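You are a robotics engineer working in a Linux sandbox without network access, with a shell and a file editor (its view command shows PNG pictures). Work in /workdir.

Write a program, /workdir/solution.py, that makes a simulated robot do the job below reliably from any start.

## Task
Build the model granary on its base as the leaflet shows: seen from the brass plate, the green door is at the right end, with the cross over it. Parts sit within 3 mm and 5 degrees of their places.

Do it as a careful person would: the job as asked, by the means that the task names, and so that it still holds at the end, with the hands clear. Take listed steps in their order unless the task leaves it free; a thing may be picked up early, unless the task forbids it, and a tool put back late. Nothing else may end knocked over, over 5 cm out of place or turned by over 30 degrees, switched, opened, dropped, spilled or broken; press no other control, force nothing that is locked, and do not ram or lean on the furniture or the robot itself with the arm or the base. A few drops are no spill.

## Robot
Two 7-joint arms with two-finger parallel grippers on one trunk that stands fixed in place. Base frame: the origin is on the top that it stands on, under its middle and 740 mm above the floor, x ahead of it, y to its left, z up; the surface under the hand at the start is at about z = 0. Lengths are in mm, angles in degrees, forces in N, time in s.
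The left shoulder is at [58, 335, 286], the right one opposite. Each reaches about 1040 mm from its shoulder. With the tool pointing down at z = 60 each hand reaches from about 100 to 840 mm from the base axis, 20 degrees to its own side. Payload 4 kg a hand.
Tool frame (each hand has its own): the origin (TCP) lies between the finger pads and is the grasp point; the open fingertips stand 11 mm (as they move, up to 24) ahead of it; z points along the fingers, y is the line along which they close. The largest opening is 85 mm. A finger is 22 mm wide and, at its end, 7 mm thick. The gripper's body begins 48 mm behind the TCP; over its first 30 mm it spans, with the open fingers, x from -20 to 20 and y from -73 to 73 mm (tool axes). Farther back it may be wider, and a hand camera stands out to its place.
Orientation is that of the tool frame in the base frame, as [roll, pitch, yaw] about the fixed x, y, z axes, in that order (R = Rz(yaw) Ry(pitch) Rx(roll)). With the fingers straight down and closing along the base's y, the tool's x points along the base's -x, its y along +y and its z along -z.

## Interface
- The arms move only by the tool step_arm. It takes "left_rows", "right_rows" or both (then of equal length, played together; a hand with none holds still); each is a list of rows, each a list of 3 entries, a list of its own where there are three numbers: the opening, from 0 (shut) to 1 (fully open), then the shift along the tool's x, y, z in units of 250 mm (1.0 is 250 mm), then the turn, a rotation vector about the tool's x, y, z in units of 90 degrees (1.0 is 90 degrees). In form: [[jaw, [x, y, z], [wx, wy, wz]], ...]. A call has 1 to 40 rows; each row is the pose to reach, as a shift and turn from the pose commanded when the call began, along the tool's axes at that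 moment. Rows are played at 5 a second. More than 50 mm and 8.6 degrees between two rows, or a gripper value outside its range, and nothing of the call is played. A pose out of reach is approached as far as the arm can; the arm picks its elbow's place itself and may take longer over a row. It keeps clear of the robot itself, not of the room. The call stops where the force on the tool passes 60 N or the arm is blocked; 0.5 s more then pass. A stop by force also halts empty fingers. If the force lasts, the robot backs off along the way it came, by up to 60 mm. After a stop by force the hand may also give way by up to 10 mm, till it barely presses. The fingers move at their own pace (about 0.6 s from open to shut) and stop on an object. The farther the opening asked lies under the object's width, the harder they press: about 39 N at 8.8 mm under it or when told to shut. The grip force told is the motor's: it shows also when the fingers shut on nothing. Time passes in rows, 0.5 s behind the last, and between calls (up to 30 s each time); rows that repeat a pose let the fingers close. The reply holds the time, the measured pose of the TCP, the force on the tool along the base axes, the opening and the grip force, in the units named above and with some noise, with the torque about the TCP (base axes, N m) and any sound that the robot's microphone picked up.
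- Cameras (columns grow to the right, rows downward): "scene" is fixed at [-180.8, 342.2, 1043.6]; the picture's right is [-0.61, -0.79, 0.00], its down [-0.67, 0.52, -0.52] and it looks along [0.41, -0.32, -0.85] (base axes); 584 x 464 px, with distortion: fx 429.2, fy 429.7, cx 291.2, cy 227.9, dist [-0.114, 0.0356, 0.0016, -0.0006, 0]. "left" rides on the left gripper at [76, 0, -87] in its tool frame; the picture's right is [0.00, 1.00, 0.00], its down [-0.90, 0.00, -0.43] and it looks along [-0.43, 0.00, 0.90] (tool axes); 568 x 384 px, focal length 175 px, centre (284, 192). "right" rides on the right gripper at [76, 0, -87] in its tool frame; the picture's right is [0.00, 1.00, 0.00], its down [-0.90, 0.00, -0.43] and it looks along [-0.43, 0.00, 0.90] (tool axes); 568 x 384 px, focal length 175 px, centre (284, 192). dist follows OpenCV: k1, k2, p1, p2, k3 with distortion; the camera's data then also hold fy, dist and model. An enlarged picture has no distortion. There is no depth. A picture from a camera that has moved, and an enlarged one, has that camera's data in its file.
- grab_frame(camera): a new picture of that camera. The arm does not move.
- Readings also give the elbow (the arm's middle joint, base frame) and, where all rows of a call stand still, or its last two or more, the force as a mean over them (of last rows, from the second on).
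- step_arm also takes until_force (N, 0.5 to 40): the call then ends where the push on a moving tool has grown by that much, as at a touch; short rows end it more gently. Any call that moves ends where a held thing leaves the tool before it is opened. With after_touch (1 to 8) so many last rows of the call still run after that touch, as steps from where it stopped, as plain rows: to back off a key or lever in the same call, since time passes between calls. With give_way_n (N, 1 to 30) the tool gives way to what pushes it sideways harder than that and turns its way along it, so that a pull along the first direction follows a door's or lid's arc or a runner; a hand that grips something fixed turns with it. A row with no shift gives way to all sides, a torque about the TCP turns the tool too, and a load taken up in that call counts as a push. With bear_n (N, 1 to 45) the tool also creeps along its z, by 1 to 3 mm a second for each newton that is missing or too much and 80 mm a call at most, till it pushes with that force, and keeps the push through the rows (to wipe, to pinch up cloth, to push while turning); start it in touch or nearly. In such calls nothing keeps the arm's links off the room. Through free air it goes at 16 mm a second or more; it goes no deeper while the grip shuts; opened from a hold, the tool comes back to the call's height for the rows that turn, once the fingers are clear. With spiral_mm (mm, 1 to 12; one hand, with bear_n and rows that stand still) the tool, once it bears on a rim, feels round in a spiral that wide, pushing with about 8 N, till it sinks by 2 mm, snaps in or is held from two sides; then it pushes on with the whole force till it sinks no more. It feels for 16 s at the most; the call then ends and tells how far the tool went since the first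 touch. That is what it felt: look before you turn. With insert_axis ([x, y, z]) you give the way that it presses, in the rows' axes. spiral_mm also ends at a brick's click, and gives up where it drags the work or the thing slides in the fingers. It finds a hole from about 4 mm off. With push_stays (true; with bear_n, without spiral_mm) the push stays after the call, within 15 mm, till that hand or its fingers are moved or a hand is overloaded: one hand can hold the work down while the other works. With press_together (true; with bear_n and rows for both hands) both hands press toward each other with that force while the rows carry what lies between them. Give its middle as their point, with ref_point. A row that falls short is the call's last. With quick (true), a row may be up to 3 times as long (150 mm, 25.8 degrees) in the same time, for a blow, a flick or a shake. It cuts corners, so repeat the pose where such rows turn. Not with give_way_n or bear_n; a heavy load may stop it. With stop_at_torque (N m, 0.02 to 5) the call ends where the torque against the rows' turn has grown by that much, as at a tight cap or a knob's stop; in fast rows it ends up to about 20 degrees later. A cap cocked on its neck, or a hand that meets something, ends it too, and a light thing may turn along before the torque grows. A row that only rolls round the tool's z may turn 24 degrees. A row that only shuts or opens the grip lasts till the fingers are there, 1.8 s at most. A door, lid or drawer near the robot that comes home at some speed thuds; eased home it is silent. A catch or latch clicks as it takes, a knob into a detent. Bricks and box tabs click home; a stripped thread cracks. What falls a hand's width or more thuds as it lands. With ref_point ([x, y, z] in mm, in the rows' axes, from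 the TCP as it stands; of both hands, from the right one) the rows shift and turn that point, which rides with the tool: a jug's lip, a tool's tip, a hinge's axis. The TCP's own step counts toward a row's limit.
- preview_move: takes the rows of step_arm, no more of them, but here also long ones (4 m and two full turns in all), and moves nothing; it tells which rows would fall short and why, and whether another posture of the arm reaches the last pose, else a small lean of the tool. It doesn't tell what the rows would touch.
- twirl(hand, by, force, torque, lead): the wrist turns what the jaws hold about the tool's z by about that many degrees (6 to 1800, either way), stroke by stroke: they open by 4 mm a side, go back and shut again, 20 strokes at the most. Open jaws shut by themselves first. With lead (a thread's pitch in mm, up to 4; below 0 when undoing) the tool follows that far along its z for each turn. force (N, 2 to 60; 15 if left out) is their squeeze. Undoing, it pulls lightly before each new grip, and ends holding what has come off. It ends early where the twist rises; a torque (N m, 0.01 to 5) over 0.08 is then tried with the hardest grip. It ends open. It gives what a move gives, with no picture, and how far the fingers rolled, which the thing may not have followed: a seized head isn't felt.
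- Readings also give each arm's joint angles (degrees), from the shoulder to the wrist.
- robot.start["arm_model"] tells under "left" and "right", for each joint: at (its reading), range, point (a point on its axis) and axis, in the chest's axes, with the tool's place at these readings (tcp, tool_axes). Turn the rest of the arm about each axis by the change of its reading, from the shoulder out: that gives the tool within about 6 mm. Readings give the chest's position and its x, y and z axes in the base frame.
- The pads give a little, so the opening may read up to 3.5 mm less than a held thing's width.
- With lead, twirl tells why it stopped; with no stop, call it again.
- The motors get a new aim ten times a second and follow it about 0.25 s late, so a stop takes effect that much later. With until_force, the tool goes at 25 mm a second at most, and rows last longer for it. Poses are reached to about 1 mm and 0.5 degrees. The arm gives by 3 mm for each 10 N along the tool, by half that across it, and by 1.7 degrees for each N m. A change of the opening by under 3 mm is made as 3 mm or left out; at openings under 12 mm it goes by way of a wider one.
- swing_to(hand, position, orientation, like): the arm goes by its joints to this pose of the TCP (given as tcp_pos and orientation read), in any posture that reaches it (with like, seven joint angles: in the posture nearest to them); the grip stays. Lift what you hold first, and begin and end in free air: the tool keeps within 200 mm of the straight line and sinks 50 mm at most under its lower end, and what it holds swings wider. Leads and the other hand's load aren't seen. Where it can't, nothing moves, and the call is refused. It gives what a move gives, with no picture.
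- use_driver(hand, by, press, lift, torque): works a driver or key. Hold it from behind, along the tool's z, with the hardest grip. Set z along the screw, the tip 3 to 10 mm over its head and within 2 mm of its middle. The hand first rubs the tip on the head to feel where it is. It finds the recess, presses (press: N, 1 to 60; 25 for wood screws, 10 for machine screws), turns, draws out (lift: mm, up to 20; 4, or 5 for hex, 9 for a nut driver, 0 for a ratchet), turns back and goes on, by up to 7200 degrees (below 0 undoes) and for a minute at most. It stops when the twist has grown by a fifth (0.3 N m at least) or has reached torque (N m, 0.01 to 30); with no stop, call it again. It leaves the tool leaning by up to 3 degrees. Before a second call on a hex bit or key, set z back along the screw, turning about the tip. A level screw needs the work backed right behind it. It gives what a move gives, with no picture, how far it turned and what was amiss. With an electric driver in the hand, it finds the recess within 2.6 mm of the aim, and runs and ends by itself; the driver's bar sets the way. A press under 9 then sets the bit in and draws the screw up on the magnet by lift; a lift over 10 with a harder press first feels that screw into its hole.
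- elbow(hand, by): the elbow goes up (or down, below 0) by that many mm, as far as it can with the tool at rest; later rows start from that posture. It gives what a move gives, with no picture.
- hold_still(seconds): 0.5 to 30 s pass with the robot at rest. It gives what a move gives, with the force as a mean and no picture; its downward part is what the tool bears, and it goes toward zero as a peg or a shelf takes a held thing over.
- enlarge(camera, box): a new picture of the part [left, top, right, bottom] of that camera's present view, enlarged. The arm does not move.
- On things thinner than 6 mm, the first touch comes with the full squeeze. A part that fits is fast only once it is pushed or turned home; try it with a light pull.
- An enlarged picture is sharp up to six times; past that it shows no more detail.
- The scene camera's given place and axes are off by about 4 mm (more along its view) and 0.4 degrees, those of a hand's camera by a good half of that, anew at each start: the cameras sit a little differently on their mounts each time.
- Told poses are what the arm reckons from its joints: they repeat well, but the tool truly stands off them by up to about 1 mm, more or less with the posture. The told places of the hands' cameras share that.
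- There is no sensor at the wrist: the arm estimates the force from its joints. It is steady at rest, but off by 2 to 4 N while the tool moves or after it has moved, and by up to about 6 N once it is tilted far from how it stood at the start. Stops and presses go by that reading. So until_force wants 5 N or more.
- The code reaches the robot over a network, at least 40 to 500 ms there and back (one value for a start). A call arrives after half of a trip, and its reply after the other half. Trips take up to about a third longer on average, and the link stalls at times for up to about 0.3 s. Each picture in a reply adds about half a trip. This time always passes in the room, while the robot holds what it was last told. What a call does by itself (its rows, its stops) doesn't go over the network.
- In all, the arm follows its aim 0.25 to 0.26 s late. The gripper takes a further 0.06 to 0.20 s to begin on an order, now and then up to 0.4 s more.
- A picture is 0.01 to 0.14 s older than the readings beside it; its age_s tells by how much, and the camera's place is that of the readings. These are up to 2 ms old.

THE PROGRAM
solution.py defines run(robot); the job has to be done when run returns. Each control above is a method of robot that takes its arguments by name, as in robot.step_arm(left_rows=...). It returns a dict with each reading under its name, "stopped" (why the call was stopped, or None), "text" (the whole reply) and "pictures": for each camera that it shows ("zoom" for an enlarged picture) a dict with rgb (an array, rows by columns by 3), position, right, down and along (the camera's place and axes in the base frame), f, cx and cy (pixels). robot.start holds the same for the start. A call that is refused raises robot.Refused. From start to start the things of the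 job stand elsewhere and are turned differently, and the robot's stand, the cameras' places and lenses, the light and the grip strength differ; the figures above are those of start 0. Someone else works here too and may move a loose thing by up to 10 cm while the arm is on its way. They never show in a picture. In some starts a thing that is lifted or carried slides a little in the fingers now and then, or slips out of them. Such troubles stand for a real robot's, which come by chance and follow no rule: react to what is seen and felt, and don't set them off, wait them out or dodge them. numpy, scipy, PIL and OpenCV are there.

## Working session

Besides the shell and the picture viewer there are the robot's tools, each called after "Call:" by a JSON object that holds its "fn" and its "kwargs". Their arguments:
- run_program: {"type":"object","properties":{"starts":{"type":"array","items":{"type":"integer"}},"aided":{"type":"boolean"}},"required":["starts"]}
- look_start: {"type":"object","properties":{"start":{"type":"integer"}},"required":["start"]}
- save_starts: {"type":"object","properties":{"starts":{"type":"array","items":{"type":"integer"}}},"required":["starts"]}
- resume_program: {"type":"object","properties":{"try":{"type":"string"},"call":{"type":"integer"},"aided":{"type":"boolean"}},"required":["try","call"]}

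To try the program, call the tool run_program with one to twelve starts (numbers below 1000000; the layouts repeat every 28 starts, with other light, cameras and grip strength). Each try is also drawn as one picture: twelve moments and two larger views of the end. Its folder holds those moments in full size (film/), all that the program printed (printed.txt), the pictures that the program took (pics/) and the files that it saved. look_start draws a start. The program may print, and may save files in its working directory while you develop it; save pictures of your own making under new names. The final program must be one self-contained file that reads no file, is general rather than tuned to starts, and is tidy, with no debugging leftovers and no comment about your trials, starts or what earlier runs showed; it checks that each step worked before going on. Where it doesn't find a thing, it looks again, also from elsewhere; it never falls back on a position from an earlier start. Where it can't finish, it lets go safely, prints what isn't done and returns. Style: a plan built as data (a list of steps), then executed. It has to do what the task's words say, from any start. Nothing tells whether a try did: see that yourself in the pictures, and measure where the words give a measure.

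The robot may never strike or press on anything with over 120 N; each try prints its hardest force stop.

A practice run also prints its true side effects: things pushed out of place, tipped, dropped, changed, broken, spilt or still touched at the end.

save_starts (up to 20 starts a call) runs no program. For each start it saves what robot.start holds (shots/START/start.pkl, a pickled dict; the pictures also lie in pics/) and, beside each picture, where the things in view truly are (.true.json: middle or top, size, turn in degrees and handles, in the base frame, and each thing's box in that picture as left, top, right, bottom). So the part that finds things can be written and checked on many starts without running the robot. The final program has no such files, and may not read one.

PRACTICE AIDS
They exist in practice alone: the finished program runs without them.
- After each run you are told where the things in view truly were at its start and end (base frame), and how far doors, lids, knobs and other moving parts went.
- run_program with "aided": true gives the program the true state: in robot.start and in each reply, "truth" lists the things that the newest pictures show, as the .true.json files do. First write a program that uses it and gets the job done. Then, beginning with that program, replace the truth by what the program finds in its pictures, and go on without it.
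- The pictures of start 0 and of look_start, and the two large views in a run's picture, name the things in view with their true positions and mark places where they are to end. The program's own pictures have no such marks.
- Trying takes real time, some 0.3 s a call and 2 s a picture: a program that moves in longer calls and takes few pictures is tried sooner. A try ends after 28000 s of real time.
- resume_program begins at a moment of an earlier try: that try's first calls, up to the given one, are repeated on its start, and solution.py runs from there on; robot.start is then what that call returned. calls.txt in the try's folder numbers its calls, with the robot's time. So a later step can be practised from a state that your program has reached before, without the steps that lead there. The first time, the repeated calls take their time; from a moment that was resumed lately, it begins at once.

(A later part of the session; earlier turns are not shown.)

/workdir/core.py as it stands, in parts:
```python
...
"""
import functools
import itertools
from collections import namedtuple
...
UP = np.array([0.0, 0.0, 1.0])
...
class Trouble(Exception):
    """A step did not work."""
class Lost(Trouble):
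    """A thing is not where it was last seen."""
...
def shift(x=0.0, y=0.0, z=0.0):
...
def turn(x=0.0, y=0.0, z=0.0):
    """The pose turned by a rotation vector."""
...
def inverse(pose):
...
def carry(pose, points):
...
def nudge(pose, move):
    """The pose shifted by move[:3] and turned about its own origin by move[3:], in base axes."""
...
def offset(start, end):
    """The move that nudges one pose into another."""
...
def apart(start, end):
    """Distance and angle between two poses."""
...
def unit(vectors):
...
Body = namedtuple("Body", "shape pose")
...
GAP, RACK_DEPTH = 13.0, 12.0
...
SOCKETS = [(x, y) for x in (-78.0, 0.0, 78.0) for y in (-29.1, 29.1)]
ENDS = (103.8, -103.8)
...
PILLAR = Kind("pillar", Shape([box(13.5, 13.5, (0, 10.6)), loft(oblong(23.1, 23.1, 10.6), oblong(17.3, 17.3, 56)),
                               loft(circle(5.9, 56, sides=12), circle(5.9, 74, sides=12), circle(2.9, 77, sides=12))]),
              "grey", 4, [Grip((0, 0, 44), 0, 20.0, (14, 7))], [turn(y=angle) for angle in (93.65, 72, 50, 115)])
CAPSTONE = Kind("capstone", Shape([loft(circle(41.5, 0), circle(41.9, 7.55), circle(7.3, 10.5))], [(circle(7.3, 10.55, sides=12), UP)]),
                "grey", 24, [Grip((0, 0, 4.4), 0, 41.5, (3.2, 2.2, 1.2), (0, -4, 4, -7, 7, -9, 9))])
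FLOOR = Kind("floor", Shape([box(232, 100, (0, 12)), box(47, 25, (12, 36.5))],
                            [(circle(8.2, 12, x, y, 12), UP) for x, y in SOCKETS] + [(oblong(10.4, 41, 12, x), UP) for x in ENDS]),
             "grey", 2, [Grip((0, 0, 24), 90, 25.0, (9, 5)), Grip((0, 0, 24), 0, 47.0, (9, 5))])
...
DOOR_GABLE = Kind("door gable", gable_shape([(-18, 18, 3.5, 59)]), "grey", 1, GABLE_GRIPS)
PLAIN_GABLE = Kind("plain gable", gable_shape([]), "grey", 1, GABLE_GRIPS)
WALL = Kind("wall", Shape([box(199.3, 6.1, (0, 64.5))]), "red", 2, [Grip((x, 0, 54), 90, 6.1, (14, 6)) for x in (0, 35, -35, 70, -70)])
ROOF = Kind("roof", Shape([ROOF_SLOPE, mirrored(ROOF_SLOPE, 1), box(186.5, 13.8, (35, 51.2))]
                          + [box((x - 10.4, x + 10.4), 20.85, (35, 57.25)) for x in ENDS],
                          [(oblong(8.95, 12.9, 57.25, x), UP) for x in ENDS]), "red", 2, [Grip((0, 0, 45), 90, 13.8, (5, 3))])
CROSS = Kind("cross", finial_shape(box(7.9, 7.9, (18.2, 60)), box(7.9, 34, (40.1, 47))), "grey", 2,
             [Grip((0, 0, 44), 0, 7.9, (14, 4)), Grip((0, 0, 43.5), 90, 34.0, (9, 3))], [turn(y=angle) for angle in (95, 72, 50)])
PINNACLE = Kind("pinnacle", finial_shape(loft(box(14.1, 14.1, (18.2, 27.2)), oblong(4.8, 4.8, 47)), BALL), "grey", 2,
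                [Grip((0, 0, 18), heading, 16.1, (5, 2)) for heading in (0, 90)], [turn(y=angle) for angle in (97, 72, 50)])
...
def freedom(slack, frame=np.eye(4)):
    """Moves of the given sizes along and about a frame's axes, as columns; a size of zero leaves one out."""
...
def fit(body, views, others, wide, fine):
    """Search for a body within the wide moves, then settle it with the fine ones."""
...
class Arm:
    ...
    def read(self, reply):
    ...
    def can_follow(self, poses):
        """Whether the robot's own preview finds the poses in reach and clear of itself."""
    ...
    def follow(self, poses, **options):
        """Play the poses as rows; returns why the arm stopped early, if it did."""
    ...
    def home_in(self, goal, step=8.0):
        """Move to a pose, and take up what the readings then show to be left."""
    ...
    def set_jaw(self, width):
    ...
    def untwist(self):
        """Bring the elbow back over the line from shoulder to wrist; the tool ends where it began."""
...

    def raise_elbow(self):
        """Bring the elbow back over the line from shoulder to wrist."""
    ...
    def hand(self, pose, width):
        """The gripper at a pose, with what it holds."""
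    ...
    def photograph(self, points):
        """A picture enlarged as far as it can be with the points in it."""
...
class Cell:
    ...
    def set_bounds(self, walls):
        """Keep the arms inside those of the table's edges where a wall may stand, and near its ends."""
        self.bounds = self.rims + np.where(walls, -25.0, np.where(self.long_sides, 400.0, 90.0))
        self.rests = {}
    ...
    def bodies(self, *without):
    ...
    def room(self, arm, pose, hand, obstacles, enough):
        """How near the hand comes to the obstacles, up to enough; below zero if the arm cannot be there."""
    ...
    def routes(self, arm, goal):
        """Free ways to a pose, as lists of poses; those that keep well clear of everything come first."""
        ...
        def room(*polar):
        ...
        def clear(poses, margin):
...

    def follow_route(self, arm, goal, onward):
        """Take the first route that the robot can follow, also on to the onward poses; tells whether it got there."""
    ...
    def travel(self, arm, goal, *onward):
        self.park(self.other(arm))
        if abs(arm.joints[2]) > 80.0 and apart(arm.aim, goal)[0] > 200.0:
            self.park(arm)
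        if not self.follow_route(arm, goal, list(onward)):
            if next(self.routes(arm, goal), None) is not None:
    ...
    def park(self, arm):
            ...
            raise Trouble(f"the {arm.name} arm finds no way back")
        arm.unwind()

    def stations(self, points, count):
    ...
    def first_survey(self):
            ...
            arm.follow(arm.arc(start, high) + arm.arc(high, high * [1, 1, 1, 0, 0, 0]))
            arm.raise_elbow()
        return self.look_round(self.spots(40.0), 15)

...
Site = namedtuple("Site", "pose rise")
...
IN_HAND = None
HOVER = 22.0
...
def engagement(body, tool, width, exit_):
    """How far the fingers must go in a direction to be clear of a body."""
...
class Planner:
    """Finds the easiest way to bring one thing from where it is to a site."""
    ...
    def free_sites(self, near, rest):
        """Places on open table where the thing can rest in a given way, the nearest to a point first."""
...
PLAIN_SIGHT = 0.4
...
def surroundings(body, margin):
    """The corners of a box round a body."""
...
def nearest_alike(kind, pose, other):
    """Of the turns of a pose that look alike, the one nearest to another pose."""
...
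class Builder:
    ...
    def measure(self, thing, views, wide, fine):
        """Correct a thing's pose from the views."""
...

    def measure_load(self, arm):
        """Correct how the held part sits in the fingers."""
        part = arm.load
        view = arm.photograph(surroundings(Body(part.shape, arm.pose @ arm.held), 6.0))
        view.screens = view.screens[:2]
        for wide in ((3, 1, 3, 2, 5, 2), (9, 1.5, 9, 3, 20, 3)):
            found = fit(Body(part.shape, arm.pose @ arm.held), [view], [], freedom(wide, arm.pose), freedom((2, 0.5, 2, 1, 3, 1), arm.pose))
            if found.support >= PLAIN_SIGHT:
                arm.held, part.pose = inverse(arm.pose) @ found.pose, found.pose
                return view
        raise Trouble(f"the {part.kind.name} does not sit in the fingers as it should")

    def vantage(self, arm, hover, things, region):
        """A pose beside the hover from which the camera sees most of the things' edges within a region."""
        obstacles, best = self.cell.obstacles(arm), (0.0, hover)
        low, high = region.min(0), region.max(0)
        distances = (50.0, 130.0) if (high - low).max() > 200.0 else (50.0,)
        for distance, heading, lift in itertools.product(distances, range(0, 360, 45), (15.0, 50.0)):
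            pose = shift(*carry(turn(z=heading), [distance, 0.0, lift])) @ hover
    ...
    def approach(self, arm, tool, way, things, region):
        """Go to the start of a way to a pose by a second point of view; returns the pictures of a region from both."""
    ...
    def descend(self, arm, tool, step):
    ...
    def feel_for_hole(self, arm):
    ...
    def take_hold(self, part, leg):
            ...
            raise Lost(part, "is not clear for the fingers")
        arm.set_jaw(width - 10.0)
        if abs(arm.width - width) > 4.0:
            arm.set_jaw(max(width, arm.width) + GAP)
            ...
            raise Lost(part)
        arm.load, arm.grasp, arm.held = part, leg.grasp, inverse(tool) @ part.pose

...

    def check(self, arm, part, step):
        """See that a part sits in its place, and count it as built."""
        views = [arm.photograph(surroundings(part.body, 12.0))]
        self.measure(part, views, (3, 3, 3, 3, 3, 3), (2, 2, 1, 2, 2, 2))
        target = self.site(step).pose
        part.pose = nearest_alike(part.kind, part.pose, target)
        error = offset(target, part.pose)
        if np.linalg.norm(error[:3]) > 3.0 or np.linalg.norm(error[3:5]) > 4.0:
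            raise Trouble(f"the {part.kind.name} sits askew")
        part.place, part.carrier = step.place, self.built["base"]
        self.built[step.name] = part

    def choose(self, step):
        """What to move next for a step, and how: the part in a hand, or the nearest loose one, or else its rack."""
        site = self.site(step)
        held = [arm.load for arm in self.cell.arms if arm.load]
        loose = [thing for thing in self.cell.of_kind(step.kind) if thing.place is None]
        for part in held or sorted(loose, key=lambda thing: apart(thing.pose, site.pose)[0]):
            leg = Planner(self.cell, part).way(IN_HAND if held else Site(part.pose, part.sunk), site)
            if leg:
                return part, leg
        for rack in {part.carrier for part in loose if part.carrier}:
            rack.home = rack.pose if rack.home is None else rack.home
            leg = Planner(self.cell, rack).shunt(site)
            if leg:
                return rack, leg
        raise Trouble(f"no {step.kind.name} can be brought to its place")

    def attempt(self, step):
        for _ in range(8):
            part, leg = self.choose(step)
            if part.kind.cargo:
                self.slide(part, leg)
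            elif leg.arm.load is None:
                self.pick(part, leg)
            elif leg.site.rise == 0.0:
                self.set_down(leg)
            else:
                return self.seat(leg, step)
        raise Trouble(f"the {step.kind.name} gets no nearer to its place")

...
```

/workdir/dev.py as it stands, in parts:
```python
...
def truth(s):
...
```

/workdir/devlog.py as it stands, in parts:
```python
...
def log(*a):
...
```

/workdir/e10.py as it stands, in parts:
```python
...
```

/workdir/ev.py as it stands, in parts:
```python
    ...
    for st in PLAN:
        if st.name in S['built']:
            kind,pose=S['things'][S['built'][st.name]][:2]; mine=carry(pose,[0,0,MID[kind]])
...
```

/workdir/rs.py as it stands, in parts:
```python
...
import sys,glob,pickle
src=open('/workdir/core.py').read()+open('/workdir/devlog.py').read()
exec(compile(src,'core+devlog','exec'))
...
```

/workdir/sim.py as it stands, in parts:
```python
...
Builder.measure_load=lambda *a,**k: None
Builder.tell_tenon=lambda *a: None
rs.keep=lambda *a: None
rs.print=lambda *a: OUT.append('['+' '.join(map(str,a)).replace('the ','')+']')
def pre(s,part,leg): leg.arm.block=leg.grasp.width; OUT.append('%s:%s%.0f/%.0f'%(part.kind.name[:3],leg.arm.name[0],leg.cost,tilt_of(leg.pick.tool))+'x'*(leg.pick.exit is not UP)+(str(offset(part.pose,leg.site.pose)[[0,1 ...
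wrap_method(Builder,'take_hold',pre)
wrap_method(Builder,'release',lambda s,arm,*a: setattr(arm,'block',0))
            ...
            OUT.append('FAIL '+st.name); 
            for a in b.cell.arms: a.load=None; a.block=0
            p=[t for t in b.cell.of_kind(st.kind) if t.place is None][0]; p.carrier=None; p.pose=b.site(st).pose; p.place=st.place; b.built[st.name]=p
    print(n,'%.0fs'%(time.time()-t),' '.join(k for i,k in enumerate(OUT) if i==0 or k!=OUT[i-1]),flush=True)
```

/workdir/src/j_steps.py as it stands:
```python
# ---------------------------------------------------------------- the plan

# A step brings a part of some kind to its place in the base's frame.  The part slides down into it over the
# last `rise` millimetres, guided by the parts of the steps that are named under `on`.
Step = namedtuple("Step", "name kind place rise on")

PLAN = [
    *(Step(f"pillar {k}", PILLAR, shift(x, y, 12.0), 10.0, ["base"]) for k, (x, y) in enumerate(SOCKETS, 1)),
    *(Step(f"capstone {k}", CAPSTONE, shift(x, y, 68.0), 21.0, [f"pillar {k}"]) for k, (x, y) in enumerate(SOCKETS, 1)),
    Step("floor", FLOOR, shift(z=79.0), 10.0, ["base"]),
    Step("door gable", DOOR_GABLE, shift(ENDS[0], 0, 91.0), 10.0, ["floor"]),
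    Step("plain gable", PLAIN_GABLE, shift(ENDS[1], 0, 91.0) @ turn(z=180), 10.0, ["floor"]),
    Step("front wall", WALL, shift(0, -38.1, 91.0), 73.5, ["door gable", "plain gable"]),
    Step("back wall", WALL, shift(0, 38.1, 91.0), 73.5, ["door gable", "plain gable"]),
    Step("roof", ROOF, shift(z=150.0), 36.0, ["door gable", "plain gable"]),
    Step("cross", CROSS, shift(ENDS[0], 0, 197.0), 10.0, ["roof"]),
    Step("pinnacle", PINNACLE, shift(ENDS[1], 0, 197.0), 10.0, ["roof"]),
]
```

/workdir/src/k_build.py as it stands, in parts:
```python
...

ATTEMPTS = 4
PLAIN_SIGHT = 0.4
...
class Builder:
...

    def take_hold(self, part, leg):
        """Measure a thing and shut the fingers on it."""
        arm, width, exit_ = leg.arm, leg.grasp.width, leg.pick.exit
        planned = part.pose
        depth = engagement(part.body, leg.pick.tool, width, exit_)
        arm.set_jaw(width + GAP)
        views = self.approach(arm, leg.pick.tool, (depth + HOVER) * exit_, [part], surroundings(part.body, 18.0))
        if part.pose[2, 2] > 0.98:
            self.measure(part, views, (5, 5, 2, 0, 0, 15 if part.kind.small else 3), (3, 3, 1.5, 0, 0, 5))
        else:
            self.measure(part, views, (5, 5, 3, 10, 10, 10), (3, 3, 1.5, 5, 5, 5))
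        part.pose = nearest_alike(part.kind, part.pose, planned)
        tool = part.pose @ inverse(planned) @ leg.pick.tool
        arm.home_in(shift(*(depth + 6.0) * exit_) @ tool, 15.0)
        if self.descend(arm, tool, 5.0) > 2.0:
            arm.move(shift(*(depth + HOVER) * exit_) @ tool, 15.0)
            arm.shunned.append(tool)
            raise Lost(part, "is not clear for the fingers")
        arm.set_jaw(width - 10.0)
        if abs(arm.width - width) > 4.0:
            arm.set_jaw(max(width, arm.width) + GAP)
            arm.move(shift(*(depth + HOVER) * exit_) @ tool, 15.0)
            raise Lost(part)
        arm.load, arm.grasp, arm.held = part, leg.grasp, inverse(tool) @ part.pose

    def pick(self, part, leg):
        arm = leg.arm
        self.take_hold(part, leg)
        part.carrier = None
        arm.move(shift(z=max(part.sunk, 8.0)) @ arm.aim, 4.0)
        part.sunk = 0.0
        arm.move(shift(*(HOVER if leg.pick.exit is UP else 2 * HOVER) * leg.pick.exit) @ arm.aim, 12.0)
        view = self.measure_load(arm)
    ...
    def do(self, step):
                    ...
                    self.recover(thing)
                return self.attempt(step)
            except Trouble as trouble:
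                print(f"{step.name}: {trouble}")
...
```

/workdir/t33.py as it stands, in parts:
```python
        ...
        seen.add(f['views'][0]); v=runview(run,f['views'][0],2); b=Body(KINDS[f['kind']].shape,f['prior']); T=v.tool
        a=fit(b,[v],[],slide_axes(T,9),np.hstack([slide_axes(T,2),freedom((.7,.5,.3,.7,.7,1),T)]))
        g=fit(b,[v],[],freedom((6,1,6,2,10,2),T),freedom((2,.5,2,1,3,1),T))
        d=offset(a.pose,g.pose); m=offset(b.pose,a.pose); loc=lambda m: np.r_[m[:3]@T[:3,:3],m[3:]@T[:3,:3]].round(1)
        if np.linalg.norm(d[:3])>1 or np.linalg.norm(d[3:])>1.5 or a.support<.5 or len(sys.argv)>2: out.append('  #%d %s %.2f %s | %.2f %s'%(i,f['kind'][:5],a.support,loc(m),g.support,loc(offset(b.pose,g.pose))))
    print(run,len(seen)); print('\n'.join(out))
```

```bash
cd /workdir && export OMP_NUM_THREADS=1 && python - <<'EOF'
s=open('t33.py').read()
s=s.replace("a=fit(b,[v],[],slide_axes(T,9),np.hstack([slide_axes(T,2),freedom((.7,.5,.3,.7,.7,1),T)]))","a=fit(b,[v],[],np.hstack([slide_axes(T,8),freedom((2.5,.7,1,0,0,0),T)]),np.hstack([slide_axes(T,2),freedom((.5,.5,.3,.5,.15,.5),T)]))")
s=s.replace("if np.linalg.norm(d[:3])>1 or np.linalg.norm(d[3:])>1.5 or a.support<.5 or len(sys.argv)>2","if g.support>a.support+.07 or abs(loc(m)[0])>1.5 or a.support<.45 or len(sys.argv)>2")
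open('t33.py','w').write(s)
EOF
python t33.py '01[67]*' | cut -c1-110 | head -70
```

```text
runs/016_start0 76
  #12 pilla 0.64 [ 0.   0.1  0.1  0.3 -0.  -0.1] | 0.73 [-0.6 -0.  -0.1  0.4 -0.8 -0.3]
  #34 pilla 0.62 [-0.3 -0.2  0.4 -0.2  0.  -0.1] | 0.71 [-1.2  0.   1.  -0.2 -0.1 -0.3]
  #87 door  0.42 [ 0.3 -0.   2.5 -0.2 -0.  -0.1] | 0.46 [ 1.4 -0.   5.1  0.   0.4  0.1]
  #146 pinna 0.64 [-0.1 -0.1  0.3  0.1  0.   0. ] | 0.72 [-0.6 -0.1  1.6  0.2  1.1 -0.1]
runs/016_start1 10
  #7 pilla 0.58 [ 0.2 -0.4  0.2 -0.8  0.   0. ] | 0.69 [ 0.8 -0.  -0.5 -1.3  0.2 -0.1]
runs/016_start11 23
  #1 pilla 0.56 [ 0.1 -0.4  0.4 -0.6 -0.   0.4] | 0.64 [ 1.7 -0.1 -0.8 -0.8  0.8  0.5]
runs/016_start15 20
  #15 pilla 0.66 [-0.3 -0.2  0.4 -0.4  0.   0.1] | 0.74 [-0.7  0.   1.3 -0.7  0.3  0.1]
runs/016_start2 17
  #28 pilla 0.63 [-0.2 -0.   0.4  0.6  0.  -0.2] | 0.79 [-1.1 -0.2  1.4  0.7  0.2 -0.3]
runs/016_start3 70
  #19 pilla 0.58 [-0.1 -0.4 -2.2 -0.8  0.   0. ] | 0.66 [-0.3  0.1 -1.2 -1.2  0.8  0.3]
  #37 capst 0.75 [ 0.  -0.2  0.7 -0.1  0.1  0.1] | 0.82 [ 0.3 -0.2  0.3 -0.1  0.7  0.1]
  #112 cross 0.44 [-0.2  0.1  0.2  0.1 -0.   0. ] | 0.55 [-1.3  0.1  1.7 -0.1  0.9  0.2]
runs/017_start14 43
  #1 pilla 0.66 [-0.3 -0.2 -0.1 -0.2  0.   0. ] | 0.75 [-1.1 -0.1  0.4 -0.4 -0.3 -0.1]
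  #11 pilla 0.64 [-0.3 -0.2  0.6 -0.3  0.   0. ] | 0.72 [-0.9 -0.   1.6 -0.4  0.4 -0. ]
  #16 pilla 0.60 [-0.1 -0.2 -0.3 -0.4  0.   0.1] | 0.71 [-1.2 -0.1  0.8 -0.5  0.2 -0. ]
  #21 pilla 0.60 [-0.2 -0.2 -0.4 -0.2  0.   0. ] | 0.78 [-1.4 -0.   0.8 -0.3  0.1  0. ]
  #26 pilla 0.64 [-0.3  0.  -0.4 -0.1  0.   0.1] | 0.77 [-1.5  0.   0.4 -0.1 -0.3  0.1]
  #99 cross 0.59 [-0.  -0.   0.   0.  -0.   0.1] | 0.72 [ 0.3 -0.1 -1.3  0.5 -1.  -0.5]
runs/017_start16 42
  #21 pilla 0.45 [-0.1 -0.4 -0.9 -0.6  0.   0.1] | 0.74 [-1.8  0.2  0.7 -1.2 -0.   0.3]
  #90 roof 0.72 [-0.9 -0.2  1.9 -0.   0.   0.1] | 0.80 [-1.6 -0.2  0.  -0.4 -0.2  0.2]
  #96 cross 0.58 [-0.5 -0.1 -2.9 -0.1 -0.   0. ] | 0.75 [-2.  -0.1 -0.1 -0.1  0.1 -0.1]
runs/017_start18 42
  #18 pilla 0.45 [-0.5 -0.1  0.8  0.3  0.   0. ] | 0.55 [ 0.1 -0.2  2.1  0.4  1.1 -0.1]
  #21 pilla 0.54 [-0.2 -0.   1.2 -0.4 -0.   0.1] | 0.65 [-0.8  0.1  2.  -0.6  0.   0.3]
  #64 capst 0.60 [-0.7  0.1 -2.1  0.1 -0.  -0. ] | 0.69 [-1.5  0.  -1.   0.2 -1.  -0. ]
  #95 wall 0.50 [ 0.1  0.3 -0.3  0.3 -0.   0.2] | 0.61 [ 0.1  0.2  0.1  0.7 -0.6  0.7]
runs/017_start20 46
  #72 door  0.54 [-0.1  0.   1.7 -0.   0.   0. ] | 0.62 [-0.1  0.1  2.6 -0.1  1.3  0. ]
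  #83 wall 0.68 [-0.   0.1 -0.   0.1  0.   0. ] | 0.77 [-0.7  0.   0.3  0.2  1.2  0. ]
  #94 wall 0.58 [-0.   0.1 -0.4  0.1 -0.   0.2] | 0.76 [-0.2 -0.  -0.  -0.3 -0.6 -0.8]
  #101 wall 0.59 [ 0.   0.1 -0.3  0.1 -0.   0.2] | 0.79 [ 0.3 -0.1 -0.3 -0.4 -1.4 -0.7]
runs/017_start4 47
  #110 pinna 0.48 [-0.2  0.   0.5  0.1 -0.  -0. ] | 0.57 [-0.9 -0.1  1.3  0.3 -0.1 -0.3]
runs/017_start5 30
  #16 pilla 0.12 [ 0.3  0.1  3.9  0.1 -0.   0. ] | 0.29 [ 7.1  0.2  3.4  0.9 -6.2 -0.1]
  #19 pilla 0.62 [-0.1  0.3 -0.   0.7  0.  -0.1] | 0.73 [-0.2 -0.2  0.7  1.1  0.5 -0.2]
  #74 plain 0.26 [ 0.1  0.2  0.4  0.3 -0.   0.1] | 0.26 [ 0.4 -0.3 -0.6 -1.3 -0.7 -0.2]
runs/017_start8 51
  #1 pilla 0.50 [-0.1 -0.2 -0.2 -0.2  0.   0.1] | 0.58 [-0.7 -0.1  0.7 -0.2  0.6  0.1]
  #114 cross 0.61 [-0.1  0.2  0.1  0.3 -0.  -0.1] | 0.74 [-0.9  0.   0.2  0.9 -0.7  0.7]
  #121 pinna 0.55 [0.1 0.  0.3 0.1 0.  0. ] | 0.81 [ 1.7  0.1  0.4 -0.2  4.   0.1]
runs/017_start9 40
  #6 pilla 0.59 [-0.2 -0.3  0.5 -0.2  0.  -0. ] | 0.73 [-1.3 -0.2  1.5 -0.3 -0.1 -0.3]
```

```bash
cd /workdir && export OMP_NUM_THREADS=1 && cat > t34.py <<'EOF'
"in-hand fits against the truth, in tool axes"
from dev import *
import sys,collections
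MID={'pillar':38.5,'capstone':5.3,'floor':18.3,'door gable':42,'plain gable':42}
def slide_axes(tool,size):
    way=unit(UP-(UP@tool[:3,1])*tool[:3,1]); return np.r_[way*size,0,0,0][:,None]
R=collections.defaultdict(list)
for run in sorted(glob.glob('runs/017*')):
    if not os.path.exists(run+'/truth.pkl'): continue
    F=pickle.load(open(run+'/fits.pkl','rb')); TR=pickle.load(open(run+'/truth.pkl','rb')); seen=set()
    for i,f in enumerate(F):
        if f['who']!='measure_load' or f['views'][0] in seen or f['kind'] not in MID or F[i-1]['kind']!=f['kind'] or F[i-1]['who']!='measure' or (i>1 and F[i-2]['kind']==f['kind'] and F[i-2]['who']=='measure_load' and 0): continue
        n=f['views'][0]; seen.add(n); v=runview(run,n,2); b=Body(KINDS[f['kind']].shape,f['prior']); T=v.tool
        mid=lambda p: carry(p,[0,0,MID[f['kind']]])
        c=[t['centre'] for m,t in TR if m==n and np.linalg.norm(t['centre']-mid(b.pose))<8]
        if not c: continue
        a=fit(b,[v],[],np.hstack([slide_axes(T,8),freedom((2.5,.7,1,0,0,0),T)]),np.hstack([slide_axes(T,2),freedom((.5,.5,.3,.5,.15,.5),T)]))
        a2=fit(b,[v],[],slide_axes(T,8),np.hstack([slide_axes(T,2),freedom((.1,.5,.1,.5,.05,.5),T)]))
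        R[f['kind'].split()[-1]].append([(mid(p)-c[0])@T[:3,:3] for p in (b.pose,a2.pose,a.pose,f['pose'])])
for k,r in R.items():
    r=np.array(r); print(k,len(r))
    for j,n in enumerate(('prior','slide','A','free')): print('  ',n,r[:,j].mean(0),r[:,j].std(0))
EOF
python t34.py
```

```text
pillar 49
   prior [-0.24  0.1   0.04] [0.65 0.38 0.94]
   slide [-0.26 -0.06  0.06] [0.64 0.45 0.73]
   A [-0.35 -0.08  0.19] [0.59 0.48 0.53]
   free [-0.73 -0.06  0.67] [0.55 0.46 0.58]
capstone 50
   prior [ 0.28  0.06 -0.96] [0.79 0.55 1.04]
   slide [ 0.28 -0.03 -0.56] [0.72 0.6  1.02]
   A [ 0.39 -0.06 -0.75] [0.56 0.62 0.69]
   free [ 0.33 -0.06 -0.65] [0.51 0.62 0.65]
floor 8
   prior [ 0.89 -0.24 -0.29] [1.02 0.17 0.89]
   slide [ 0.87 -0.34 -0.16] [1.01 0.21 0.73]
   A [ 0.73 -0.33 -0.06] [0.91 0.22 0.65]
   free [ 0.64 -0.33 -0.03] [0.92 0.24 0.69]
gable 15
   prior [0.1  0.2  0.05] [0.6  0.7  1.01]
   slide [ 0.1   0.17 -0.06] [0.6  0.77 0.66]
   A [ 0.12  0.17 -0.01] [0.51 0.77 0.66]
   free [ 0.21  0.17 -0.14] [0.57 0.76 0.7 ]
```

```bash
cd /workdir && export OMP_NUM_THREADS=1 && python - <<'EOF'
from ed import *
func('f','raise_elbow',None)
sub('h',"            arm.raise_elbow()\n","            arm.untwist()\n")
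sub('h',"np.where(self.long_sides, 400.0, 90.0)","np.where(self.long_sides, 400.0, 55.0)")
func('h','follow_route','''
    def pass_along(self, arm, path):
        """Follow a path stretch by stretch, keeping the elbow from straying; tells whether it got to the end."""
        obstacles = self.obstacles(arm, now=True)
        for start in range(0, len(path), 12):
            if arm.follow(path[start:start + 12]):
                return False
            if abs(arm.joints[2]) > 35.0 and self.room(arm, arm.aim, arm.hand(arm.aim, arm.width), obstacles, 30.0) >= 30.0:
                arm.untwist()
        return True

    def follow_route(self, arm, goal, onward):
        """Take the first route that the robot can follow, also on to the onward poses; tells whether it got there."""
        for path in itertools.islice(self.routes(arm, goal), 8):
            if not path or arm.can_follow(path[::-max(2, len(path) // 18)][::-1] + onward):
                if self.pass_along(arm, path):
                    return True
                arm.move(shift(z=30.0) @ arm.aim)
                break
        return False
''')
sub('h','''        if abs(arm.joints[2]) > 80.0 and apart(arm.aim, goal)[0] > 200.0:
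            self.park(arm)
''','')
sub('h',"        arm.unwind()\n","")
func('k','measure_load','''
    def measure_load(self, arm):
        """Correct how the held part sits in the fingers: it may well have slid down, but it seldom turns."""
        part, body = arm.load, Body(arm.load.shape, arm.pose @ arm.held)
        view = arm.photograph(surroundings(body, 6.0))
        view.screens = view.screens[:2]
        slide = np.r_[unit(UP - arm.pose[2, 1] * arm.pose[:3, 1]), 0.0, 0.0, 0.0][:, None]
        found = fit(body, [view], [], np.hstack([8 * slide, freedom((2.5, 0.7, 1, 0, 0, 0), arm.pose)]),
                    np.hstack([2 * slide, freedom((0.5, 0.5, 0.3, 0.5, 0.15, 0.5), arm.pose)]))
        for wide in ((3, 1, 3, 2, 6, 2), (9, 1.5, 9, 3, 20, 3)):
            turned = fit(body, [view], [], freedom(wide, arm.pose), freedom((2, 0.5, 2, 1, 3, 1), arm.pose))
            if turned.support > found.support + (0.2 if found.support >= PLAIN_SIGHT else 0.1):
                found = turned
        if found.support < PLAIN_SIGHT:
            raise Trouble(f"the {part.kind.name} does not sit in the fingers as it should")
        arm.held, part.pose = inverse(arm.pose) @ found.pose, found.pose
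        return view
''')
sub('k',"        arm.set_jaw(width - 10.0)\n","        missed = offset(tool, arm.pose)[:3]\n        arm.set_jaw(width - 10.0)\n")
sub('k',"arm.load, arm.grasp, arm.held = part, leg.grasp, inverse(tool) @ part.pose","arm.load, arm.grasp = part, leg.grasp\n        arm.held = inverse(shift(*missed - (missed @ tool[:3, 1]) * tool[:3, 1]) @ tool) @ part.pose")
func('k','seat','''
    def goes_in(self, arm, target, height, step):
        """Lower the held part by feel to a height over its place; tells whether it got there, or nearly."""
        part = arm.load
        if self.descend(arm, shift(z=height) @ target @ inverse(arm.held), step) or height > 0.0:
            self.measure_load(arm)
        error = offset(shift(z=height) @ target, part.pose)
        return error[2] < 6.0 and np.linalg.norm(error[3:5]) < 3.5

    def seat(self, leg, step):
        """Measure the held part beside its place, and lower it in."""
        arm, part, guides = leg.arm, leg.arm.load, [self.built[name] for name in step.on]
        region = surroundings(Body(part.shape, leg.site.pose), 28.0)
        if not part.kind.small:
            region = np.vstack([region] + [surroundings(guide.body, 5.0) for guide in guides])
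        views = self.approach(arm, leg.put.tool, (step.rise + HOVER) * UP, guides, region)
        for guide in guides:
            self.measure(guide, views, (5, 5, 3, 0, 0, 2), (3, 3, 2, 0, 0, 1))
        self.measure_load(arm)
        target = nearest_alike(part.kind, self.site(step).pose, part.pose)
        arm.home_in(shift(z=step.rise + 3.0) @ target @ inverse(arm.held))
        entered = self.goes_in(arm, target, max(step.rise - 14.0, -0.3), 1.2)
        if not entered and part.refusals >= 2 and part.kind.small:
            self.feel_for_hole(arm)
            entered = self.goes_in(arm, nudge(target, offset(target, part.pose) * [1, 1, 0, 0, 0, 0]), -0.3, 1.2)
        elif entered and step.rise > 14.0:
            entered = self.goes_in(arm, target, -0.3, 2.5)
        if not entered:
            arm.move(shift(z=step.rise + HOVER + target[2, 3] - part.pose[2, 3]) @ arm.aim, 8.0)
            part.refusals += 1
            if part.kind is PINNACLE and part.refusals % 2 == 0:
                arm.held = arm.held @ turn(z=90.0)
            raise Trouble(f"the {part.kind.name} does not go in")
        part.sunk = step.rise + 2.0
        self.release(arm, part)
        self.check(arm, part, step)

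    def two_views(self, arm, things, region):
        """Pictures of a region from where the hand is, and from beside there."""
        views = [arm.photograph(region)]
        if self.cell.follow_route(arm, self.vantage(arm, arm.aim, things, region), []):
            views.append(arm.photograph(region))
        return views
''')
func('k','check','''
    def check(self, arm, part, step):
        """See that a part sits in its place, and count it as built."""
        guides = [self.built[name] for name in step.on]
        views = self.two_views(arm, [part], surroundings(part.body, 15.0))
        self.measure(part, views, (3, 3, 3, 3, 3, 3), (2, 2, 1, 1, 1, 2))
        for guide in guides if step.rise > 30.0 else ():
            self.refine(guide, views)
        target = self.site(step).pose
        part.pose = nearest_alike(part.kind, part.pose, target)
        error = offset(target, part.pose)
        if np.linalg.norm(error[:2]) > 4.0 or abs(error[2]) > 3.0 or np.linalg.norm(error[3:5]) > 4.0:
            raise Trouble(f"the {part.kind.name} sits askew")
        part.place, part.carrier = step.place, self.built["base"]
        self.built[step.name] = part

    def refine(self, thing, views):
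        """Correct the pose of a thing that may have been nudged, if the views show enough of it."""
        found = fit(thing.body, views, self.cell.bodies(thing), freedom((3, 3, 0, 0, 0, 1)), freedom((2, 2, 0.5, 0, 0, 0.7)))
        if found.support >= PLAIN_SIGHT and found.count >= 30:
            thing.pose = found.pose

    def centre(self, step):
        """Take up the play of a built part: shift it until it stands true over the base."""
        part, base = self.built[step.part], self.built["base"]
        region = np.vstack([surroundings(thing.body, 5.0) for thing in (part, base)])
        for _ in range(3):
            leg = Planner(self.cell, part).leg(Site(part.pose, 0.0), Site(part.pose, 0.0))
            if leg is None:
                raise Trouble(f"the {part.kind.name} is out of reach")
            arm = leg.arm
            arm.set_jaw(leg.grasp.width + GAP)
            views = self.approach(arm, leg.pick.tool, (engagement(part.body, leg.pick.tool, leg.grasp.width, UP) + 90.0) * UP, [part, base], region)
            judged = [self.built[name] for name in step.judged_by]
            for thing in (base, part, *judged):
                self.refine(thing, views)
            move = offset(self.frame(judged), base.pose)
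            errors = [(thing.pose - base.pose @ thing.place)[:2, 3] for thing in judged]
            if np.linalg.norm(errors, axis=1).max() < TRUE_ENOUGH:
                return
            self.slide(part, leg, nudge(part.pose, move * step.along))
''')
func('k','site','''
    def frame(self, things):
        """The base's pose as some built things tell it."""
        planned, seen = (np.vstack([carry(getattr(thing, key), thing.shape.corners) for thing in things]) for key in ("place", "pose"))
        spreads = [(points - points.mean(0)) @ [1, 1j, 0] for points in (planned, seen)]
        return shift(*seen.mean(0)) @ turn(z=np.angle(np.vdot(*spreads), deg=True)) @ shift(*-planned.mean(0))

    def site(self, step):
        """Where a step's part belongs, going by the parts that guide it."""
        return Site(self.frame([self.built[name] for name in step.on]) @ step.place, step.rise)
''')
EOF
```

```text
(no output)
```

```bash
cd /workdir && export OMP_NUM_THREADS=1 && python - <<'EOF'
from ed import *
sub('k','''        guides = [self.built[name] for name in step.on]
        views = self.two_views(arm, [part], surroundings(part.body, 15.0))
        self.measure(part, views, (3, 3, 3, 3, 3, 3), (2, 2, 1, 1, 1, 2))
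        for guide in guides if step.rise > 30.0 else ():
            self.refine(guide, views)
''','''        views = self.two_views(arm, [part], surroundings(part.body, 15.0))
        self.measure(part, views, (3, 3, 3, 3, 3, 3), (2, 2, 1, 1, 1, 2))
''')
func('k','refine',None)
func('k','centre','''
    def centre(self, step):
        """Take up the play of a built part: shift it, with what stands on it, until it is true over the base."""
        base, group = self.built["base"], [self.built[name] for name in step.group]
        part = group[0]
        region = np.vstack([surroundings(thing.body, 5.0) for thing in (base, *group)])
        for _ in range(3):
            planned = part.pose
            leg = Planner(self.cell, part).leg(Site(planned, 0.0), Site(planned, 0.0))
            if leg is None:
                raise Trouble(f"the {part.kind.name} is out of reach")
            arm = leg.arm
            arm.set_jaw(leg.grasp.width + GAP)
            views = self.approach(arm, leg.pick.tool, 90.0 * leg.pick.exit, [part, base], region)
            for thing in (base, part):
                self.measure(thing, views, (4, 4, 2, 0, 0, 1), (2, 2, 1, 0, 0, 0.7))
            true = base.pose @ part.place
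            if np.linalg.norm(carry(part.pose - true, part.shape.corners)[:, :2], axis=1).max() < step.within:
                return
            self.shut_on(part, leg, part.pose @ inverse(planned) @ leg.pick.tool)
            move = nudge(part.pose, offset(part.pose, true) * [1, 1, 0, 0, 0, 1]) @ inverse(part.pose)
            arm.load = None
            arm.move(move @ arm.aim, 0.8, until_force=10.0)
            for thing in group:
                thing.pose = move @ thing.pose
            self.release(arm, part, leg.pick.exit)
''')
func('k','take_hold','''
    def take_hold(self, part, leg):
        """Measure a thing and shut the fingers on it."""
        arm, planned = leg.arm, part.pose
        depth = engagement(part.body, leg.pick.tool, leg.grasp.width, leg.pick.exit)
        arm.set_jaw(leg.grasp.width + GAP)
        views = self.approach(arm, leg.pick.tool, (depth + HOVER) * leg.pick.exit, [part], surroundings(part.body, 18.0))
        if part.pose[2, 2] > 0.98:
            self.measure(part, views, (5, 5, 2, 0, 0, 15 if part.kind.small else 3), (3, 3, 1.5, 0, 0, 5))
        else:
            self.measure(part, views, (5, 5, 3, 10, 10, 10), (3, 3, 1.5, 5, 5, 5))
        part.pose = nearest_alike(part.kind, part.pose, planned)
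        self.shut_on(part, leg, part.pose @ inverse(planned) @ leg.pick.tool)

    def shut_on(self, part, leg, tool):
        """Bring the open fingers round a thing by feel, shut them, and see by the opening that they have it."""
        arm, width, exit_ = leg.arm, leg.grasp.width, leg.pick.exit
        depth = engagement(part.body, tool, width, exit_)
        arm.home_in(shift(*(depth + 6.0) * exit_) @ tool, 15.0)
        if self.descend(arm, tool, 5.0) > 2.0:
            arm.move(shift(*(depth + HOVER) * exit_) @ tool, 15.0)
            arm.shunned.append(tool)
            raise Lost(part, "is not clear for the fingers")
        missed = offset(tool, arm.pose)[:3]
        arm.set_jaw(width - 10.0)
        if abs(arm.width - width) > 4.0:
            arm.set_jaw(max(width, arm.width) + GAP)
            arm.move(shift(*(depth + HOVER) * exit_) @ tool, 15.0)
            raise Lost(part)
        arm.load, arm.grasp = part, leg.grasp
        arm.held = inverse(shift(*missed - (missed @ tool[:3, 1]) * tool[:3, 1]) @ tool) @ part.pose
''')
sub('k',"                return self.attempt(step)\n","                return self.attempt(step) if isinstance(step, Put) else self.centre(step)\n")
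open('src/j_steps.py','w').write('''# ---------------------------------------------------------------- the plan

# Bring a part of some kind to its place in the base's frame.  It slides down into that over the last `rise`
# millimetres, guided by the parts of the steps that are named under `on`.
Put = namedtuple("Put", "name kind place rise on")

# Shift the first of a group of built parts, and the others with it, unless it is `within` so much of its place.
Centre = namedtuple("Centre", "name group within")

PLAN = [
    *(Put(f"pillar {k}", PILLAR, shift(x, y, 12.0), 10.0, ["base"]) for k, (x, y) in enumerate(SOCKETS, 1)),
    *(Put(f"capstone {k}", CAPSTONE, shift(x, y, 68.0), 21.0, [f"pillar {k}"]) for k, (x, y) in enumerate(SOCKETS, 1)),
    Put("floor", FLOOR, shift(z=79.0), 10.0, ["base"]),
    Put("door gable", DOOR_GABLE, shift(ENDS[0], 0, 91.0), 10.0, ["floor"]),
    Put("plain gable", PLAIN_GABLE, shift(ENDS[1], 0, 91.0) @ turn(z=180), 10.0, ["floor"]),
    Put("front wall", WALL, shift(0, -37.8, 91.0), 73.5, ["door gable", "plain gable"]),
    Put("back wall", WALL, shift(0, 37.8, 91.0), 73.5, ["door gable", "plain gable"]),
    Centre("centring the floor", ["floor", "door gable", "plain gable", "front wall", "back wall"], 1.4),
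    Put("roof", ROOF, shift(z=150.0), 36.0, ["door gable", "plain gable"]),
    Put("cross", CROSS, shift(ENDS[0], 0, 197.0), 10.0, ["roof"]),
    Put("pinnacle", PINNACLE, shift(ENDS[1], 0, 197.0), 10.0, ["roof"]),
    Centre("centring the roof", ["roof", "cross", "pinnacle"], 1.9),
]


''')
s=open('src/k_build.py').read()
s+='''

    def withdraw(self):
        """Put down whatever a hand still holds, and take both hands clear."""
        for arm in sorted(self.cell.arms, key=lambda arm: arm.load is None):
            with contextlib.suppress(Trouble):
                if arm.load:
                    self.put_aside(arm)
            with contextlib.suppress(Trouble):
                self.cell.park(arm)

    def put_aside(self, arm):
        """Set the held part on the open table."""
        planner = Planner(self.cell, arm.load)
        for rest in arm.load.kind.rests:
            for site in itertools.islice(planner.free_sites(arm.aim[:3, 3], rest), 200):
                leg = planner.leg(IN_HAND, site)
                if leg:
                    return self.set_down(leg)
        raise Trouble(f"there is no place for the {arm.load.kind.name}")


def run(robot):
    builder, steps = Builder(robot), list(PLAN)
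    try:
        builder.prepare()
        while steps:
            builder.do(steps[0])
            steps.pop(0)
    except (Trouble, robot.Refused) as trouble:
        print(f"Stopped: {trouble}.  Not done: {', '.join(step.name for step in steps)}.")
    else:
        print("The granary is built.")
    builder.withdraw()
'''
open('src/k_build.py','w').write(s)
sub('a',"import functools\n","import contextlib\nimport functools\n")
sub('k',"ATTEMPTS = 4","ATTEMPTS = 6")
s=open('devlog.py').read()
s+='''wrap_method(Builder, 'centre', lambda s, step: (keep(s, step.name), log('STEP', step.name)), lambda s, r, step: log(' centred', [offset(s.built['base'].pose @ s.built[n].place, s.built[n].pose) for n in step.group[:1]]))
wrap_method(Arm, 'untwist', lambda s: log('   untwist', s.name, s.joints.round()), lambda s, r: log('        ->', s.joints.round()))
'''
open('devlog.py','w').write(s)
open('e10.py','w').write('''_run = run
def run(robot):
    robot=Spy(robot); pickle.dump(robot.start,open('start.pkl','wb')); B=[]
    wrap_method(Builder,'prepare',lambda b: B.append(b),lambda b,r: log('missing',[t.kind.name for t in b.cell.things if t.lost],[offset(np.eye(4),a.mount) for a in b.cell.arms]))
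    try: _run(robot)
    except Exception: print('CRASH'); log(traceback.format_exc())
    keep(B[0],'end'); _print('built',len(B[0].built)-1,'t %.0f'%NOW[0],' | '.join(SUMMARY)[-500:])
''')
sub('/workdir/sim.py',"Builder.tell_tenon=lambda *a: None","Builder.tell_tenon=lambda *a: None\n_centre=Builder.centre\nBuilder.centre=lambda s,st: _centre(s,st._replace(within=-1))")
sub('/workdir/sim.py',"wrap_method(Builder,'take_hold',pre)","wrap_method(Builder,'shut_on',lambda s,part,leg,tool: pre(s,part,leg))")
sub('/workdir/sim.py',"            for a in b.cell.arms: a.load=None; a.block=0\n","            for a in b.cell.arms: a.load=None; a.block=0\n            if not isinstance(st,Put): continue\n")
sub('/workdir/ev.py',"if st.name in S['built']:","if st.name in S['built']:")
EOF
sh build.sh; (python sim.py 0 4 10 &  python sim.py 13 23 18; wait) 2>&1 | cut -c1-600
```

```text
0 35s pil:r5/10 cap:r4/0 cap:r6/0
13 38s pil:r8/30 cap:l4/30 pin:l6/0
4 36s 
23 50s pil:r22/4 pil:r4/20 cap:l6/0 cap:r7/0 pin:r4/20
10 34s cap:r4/0
18 42s [capstone 6: right arm finds no way to [287. 304.  56.]] cap:l8/10
```

```bash
cd /workdir && cat core.py devlog.py e10.py > solution.py && mkdir -p bak && tar czf bak/019.tgz src *.py
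```

```text
(no output)
```

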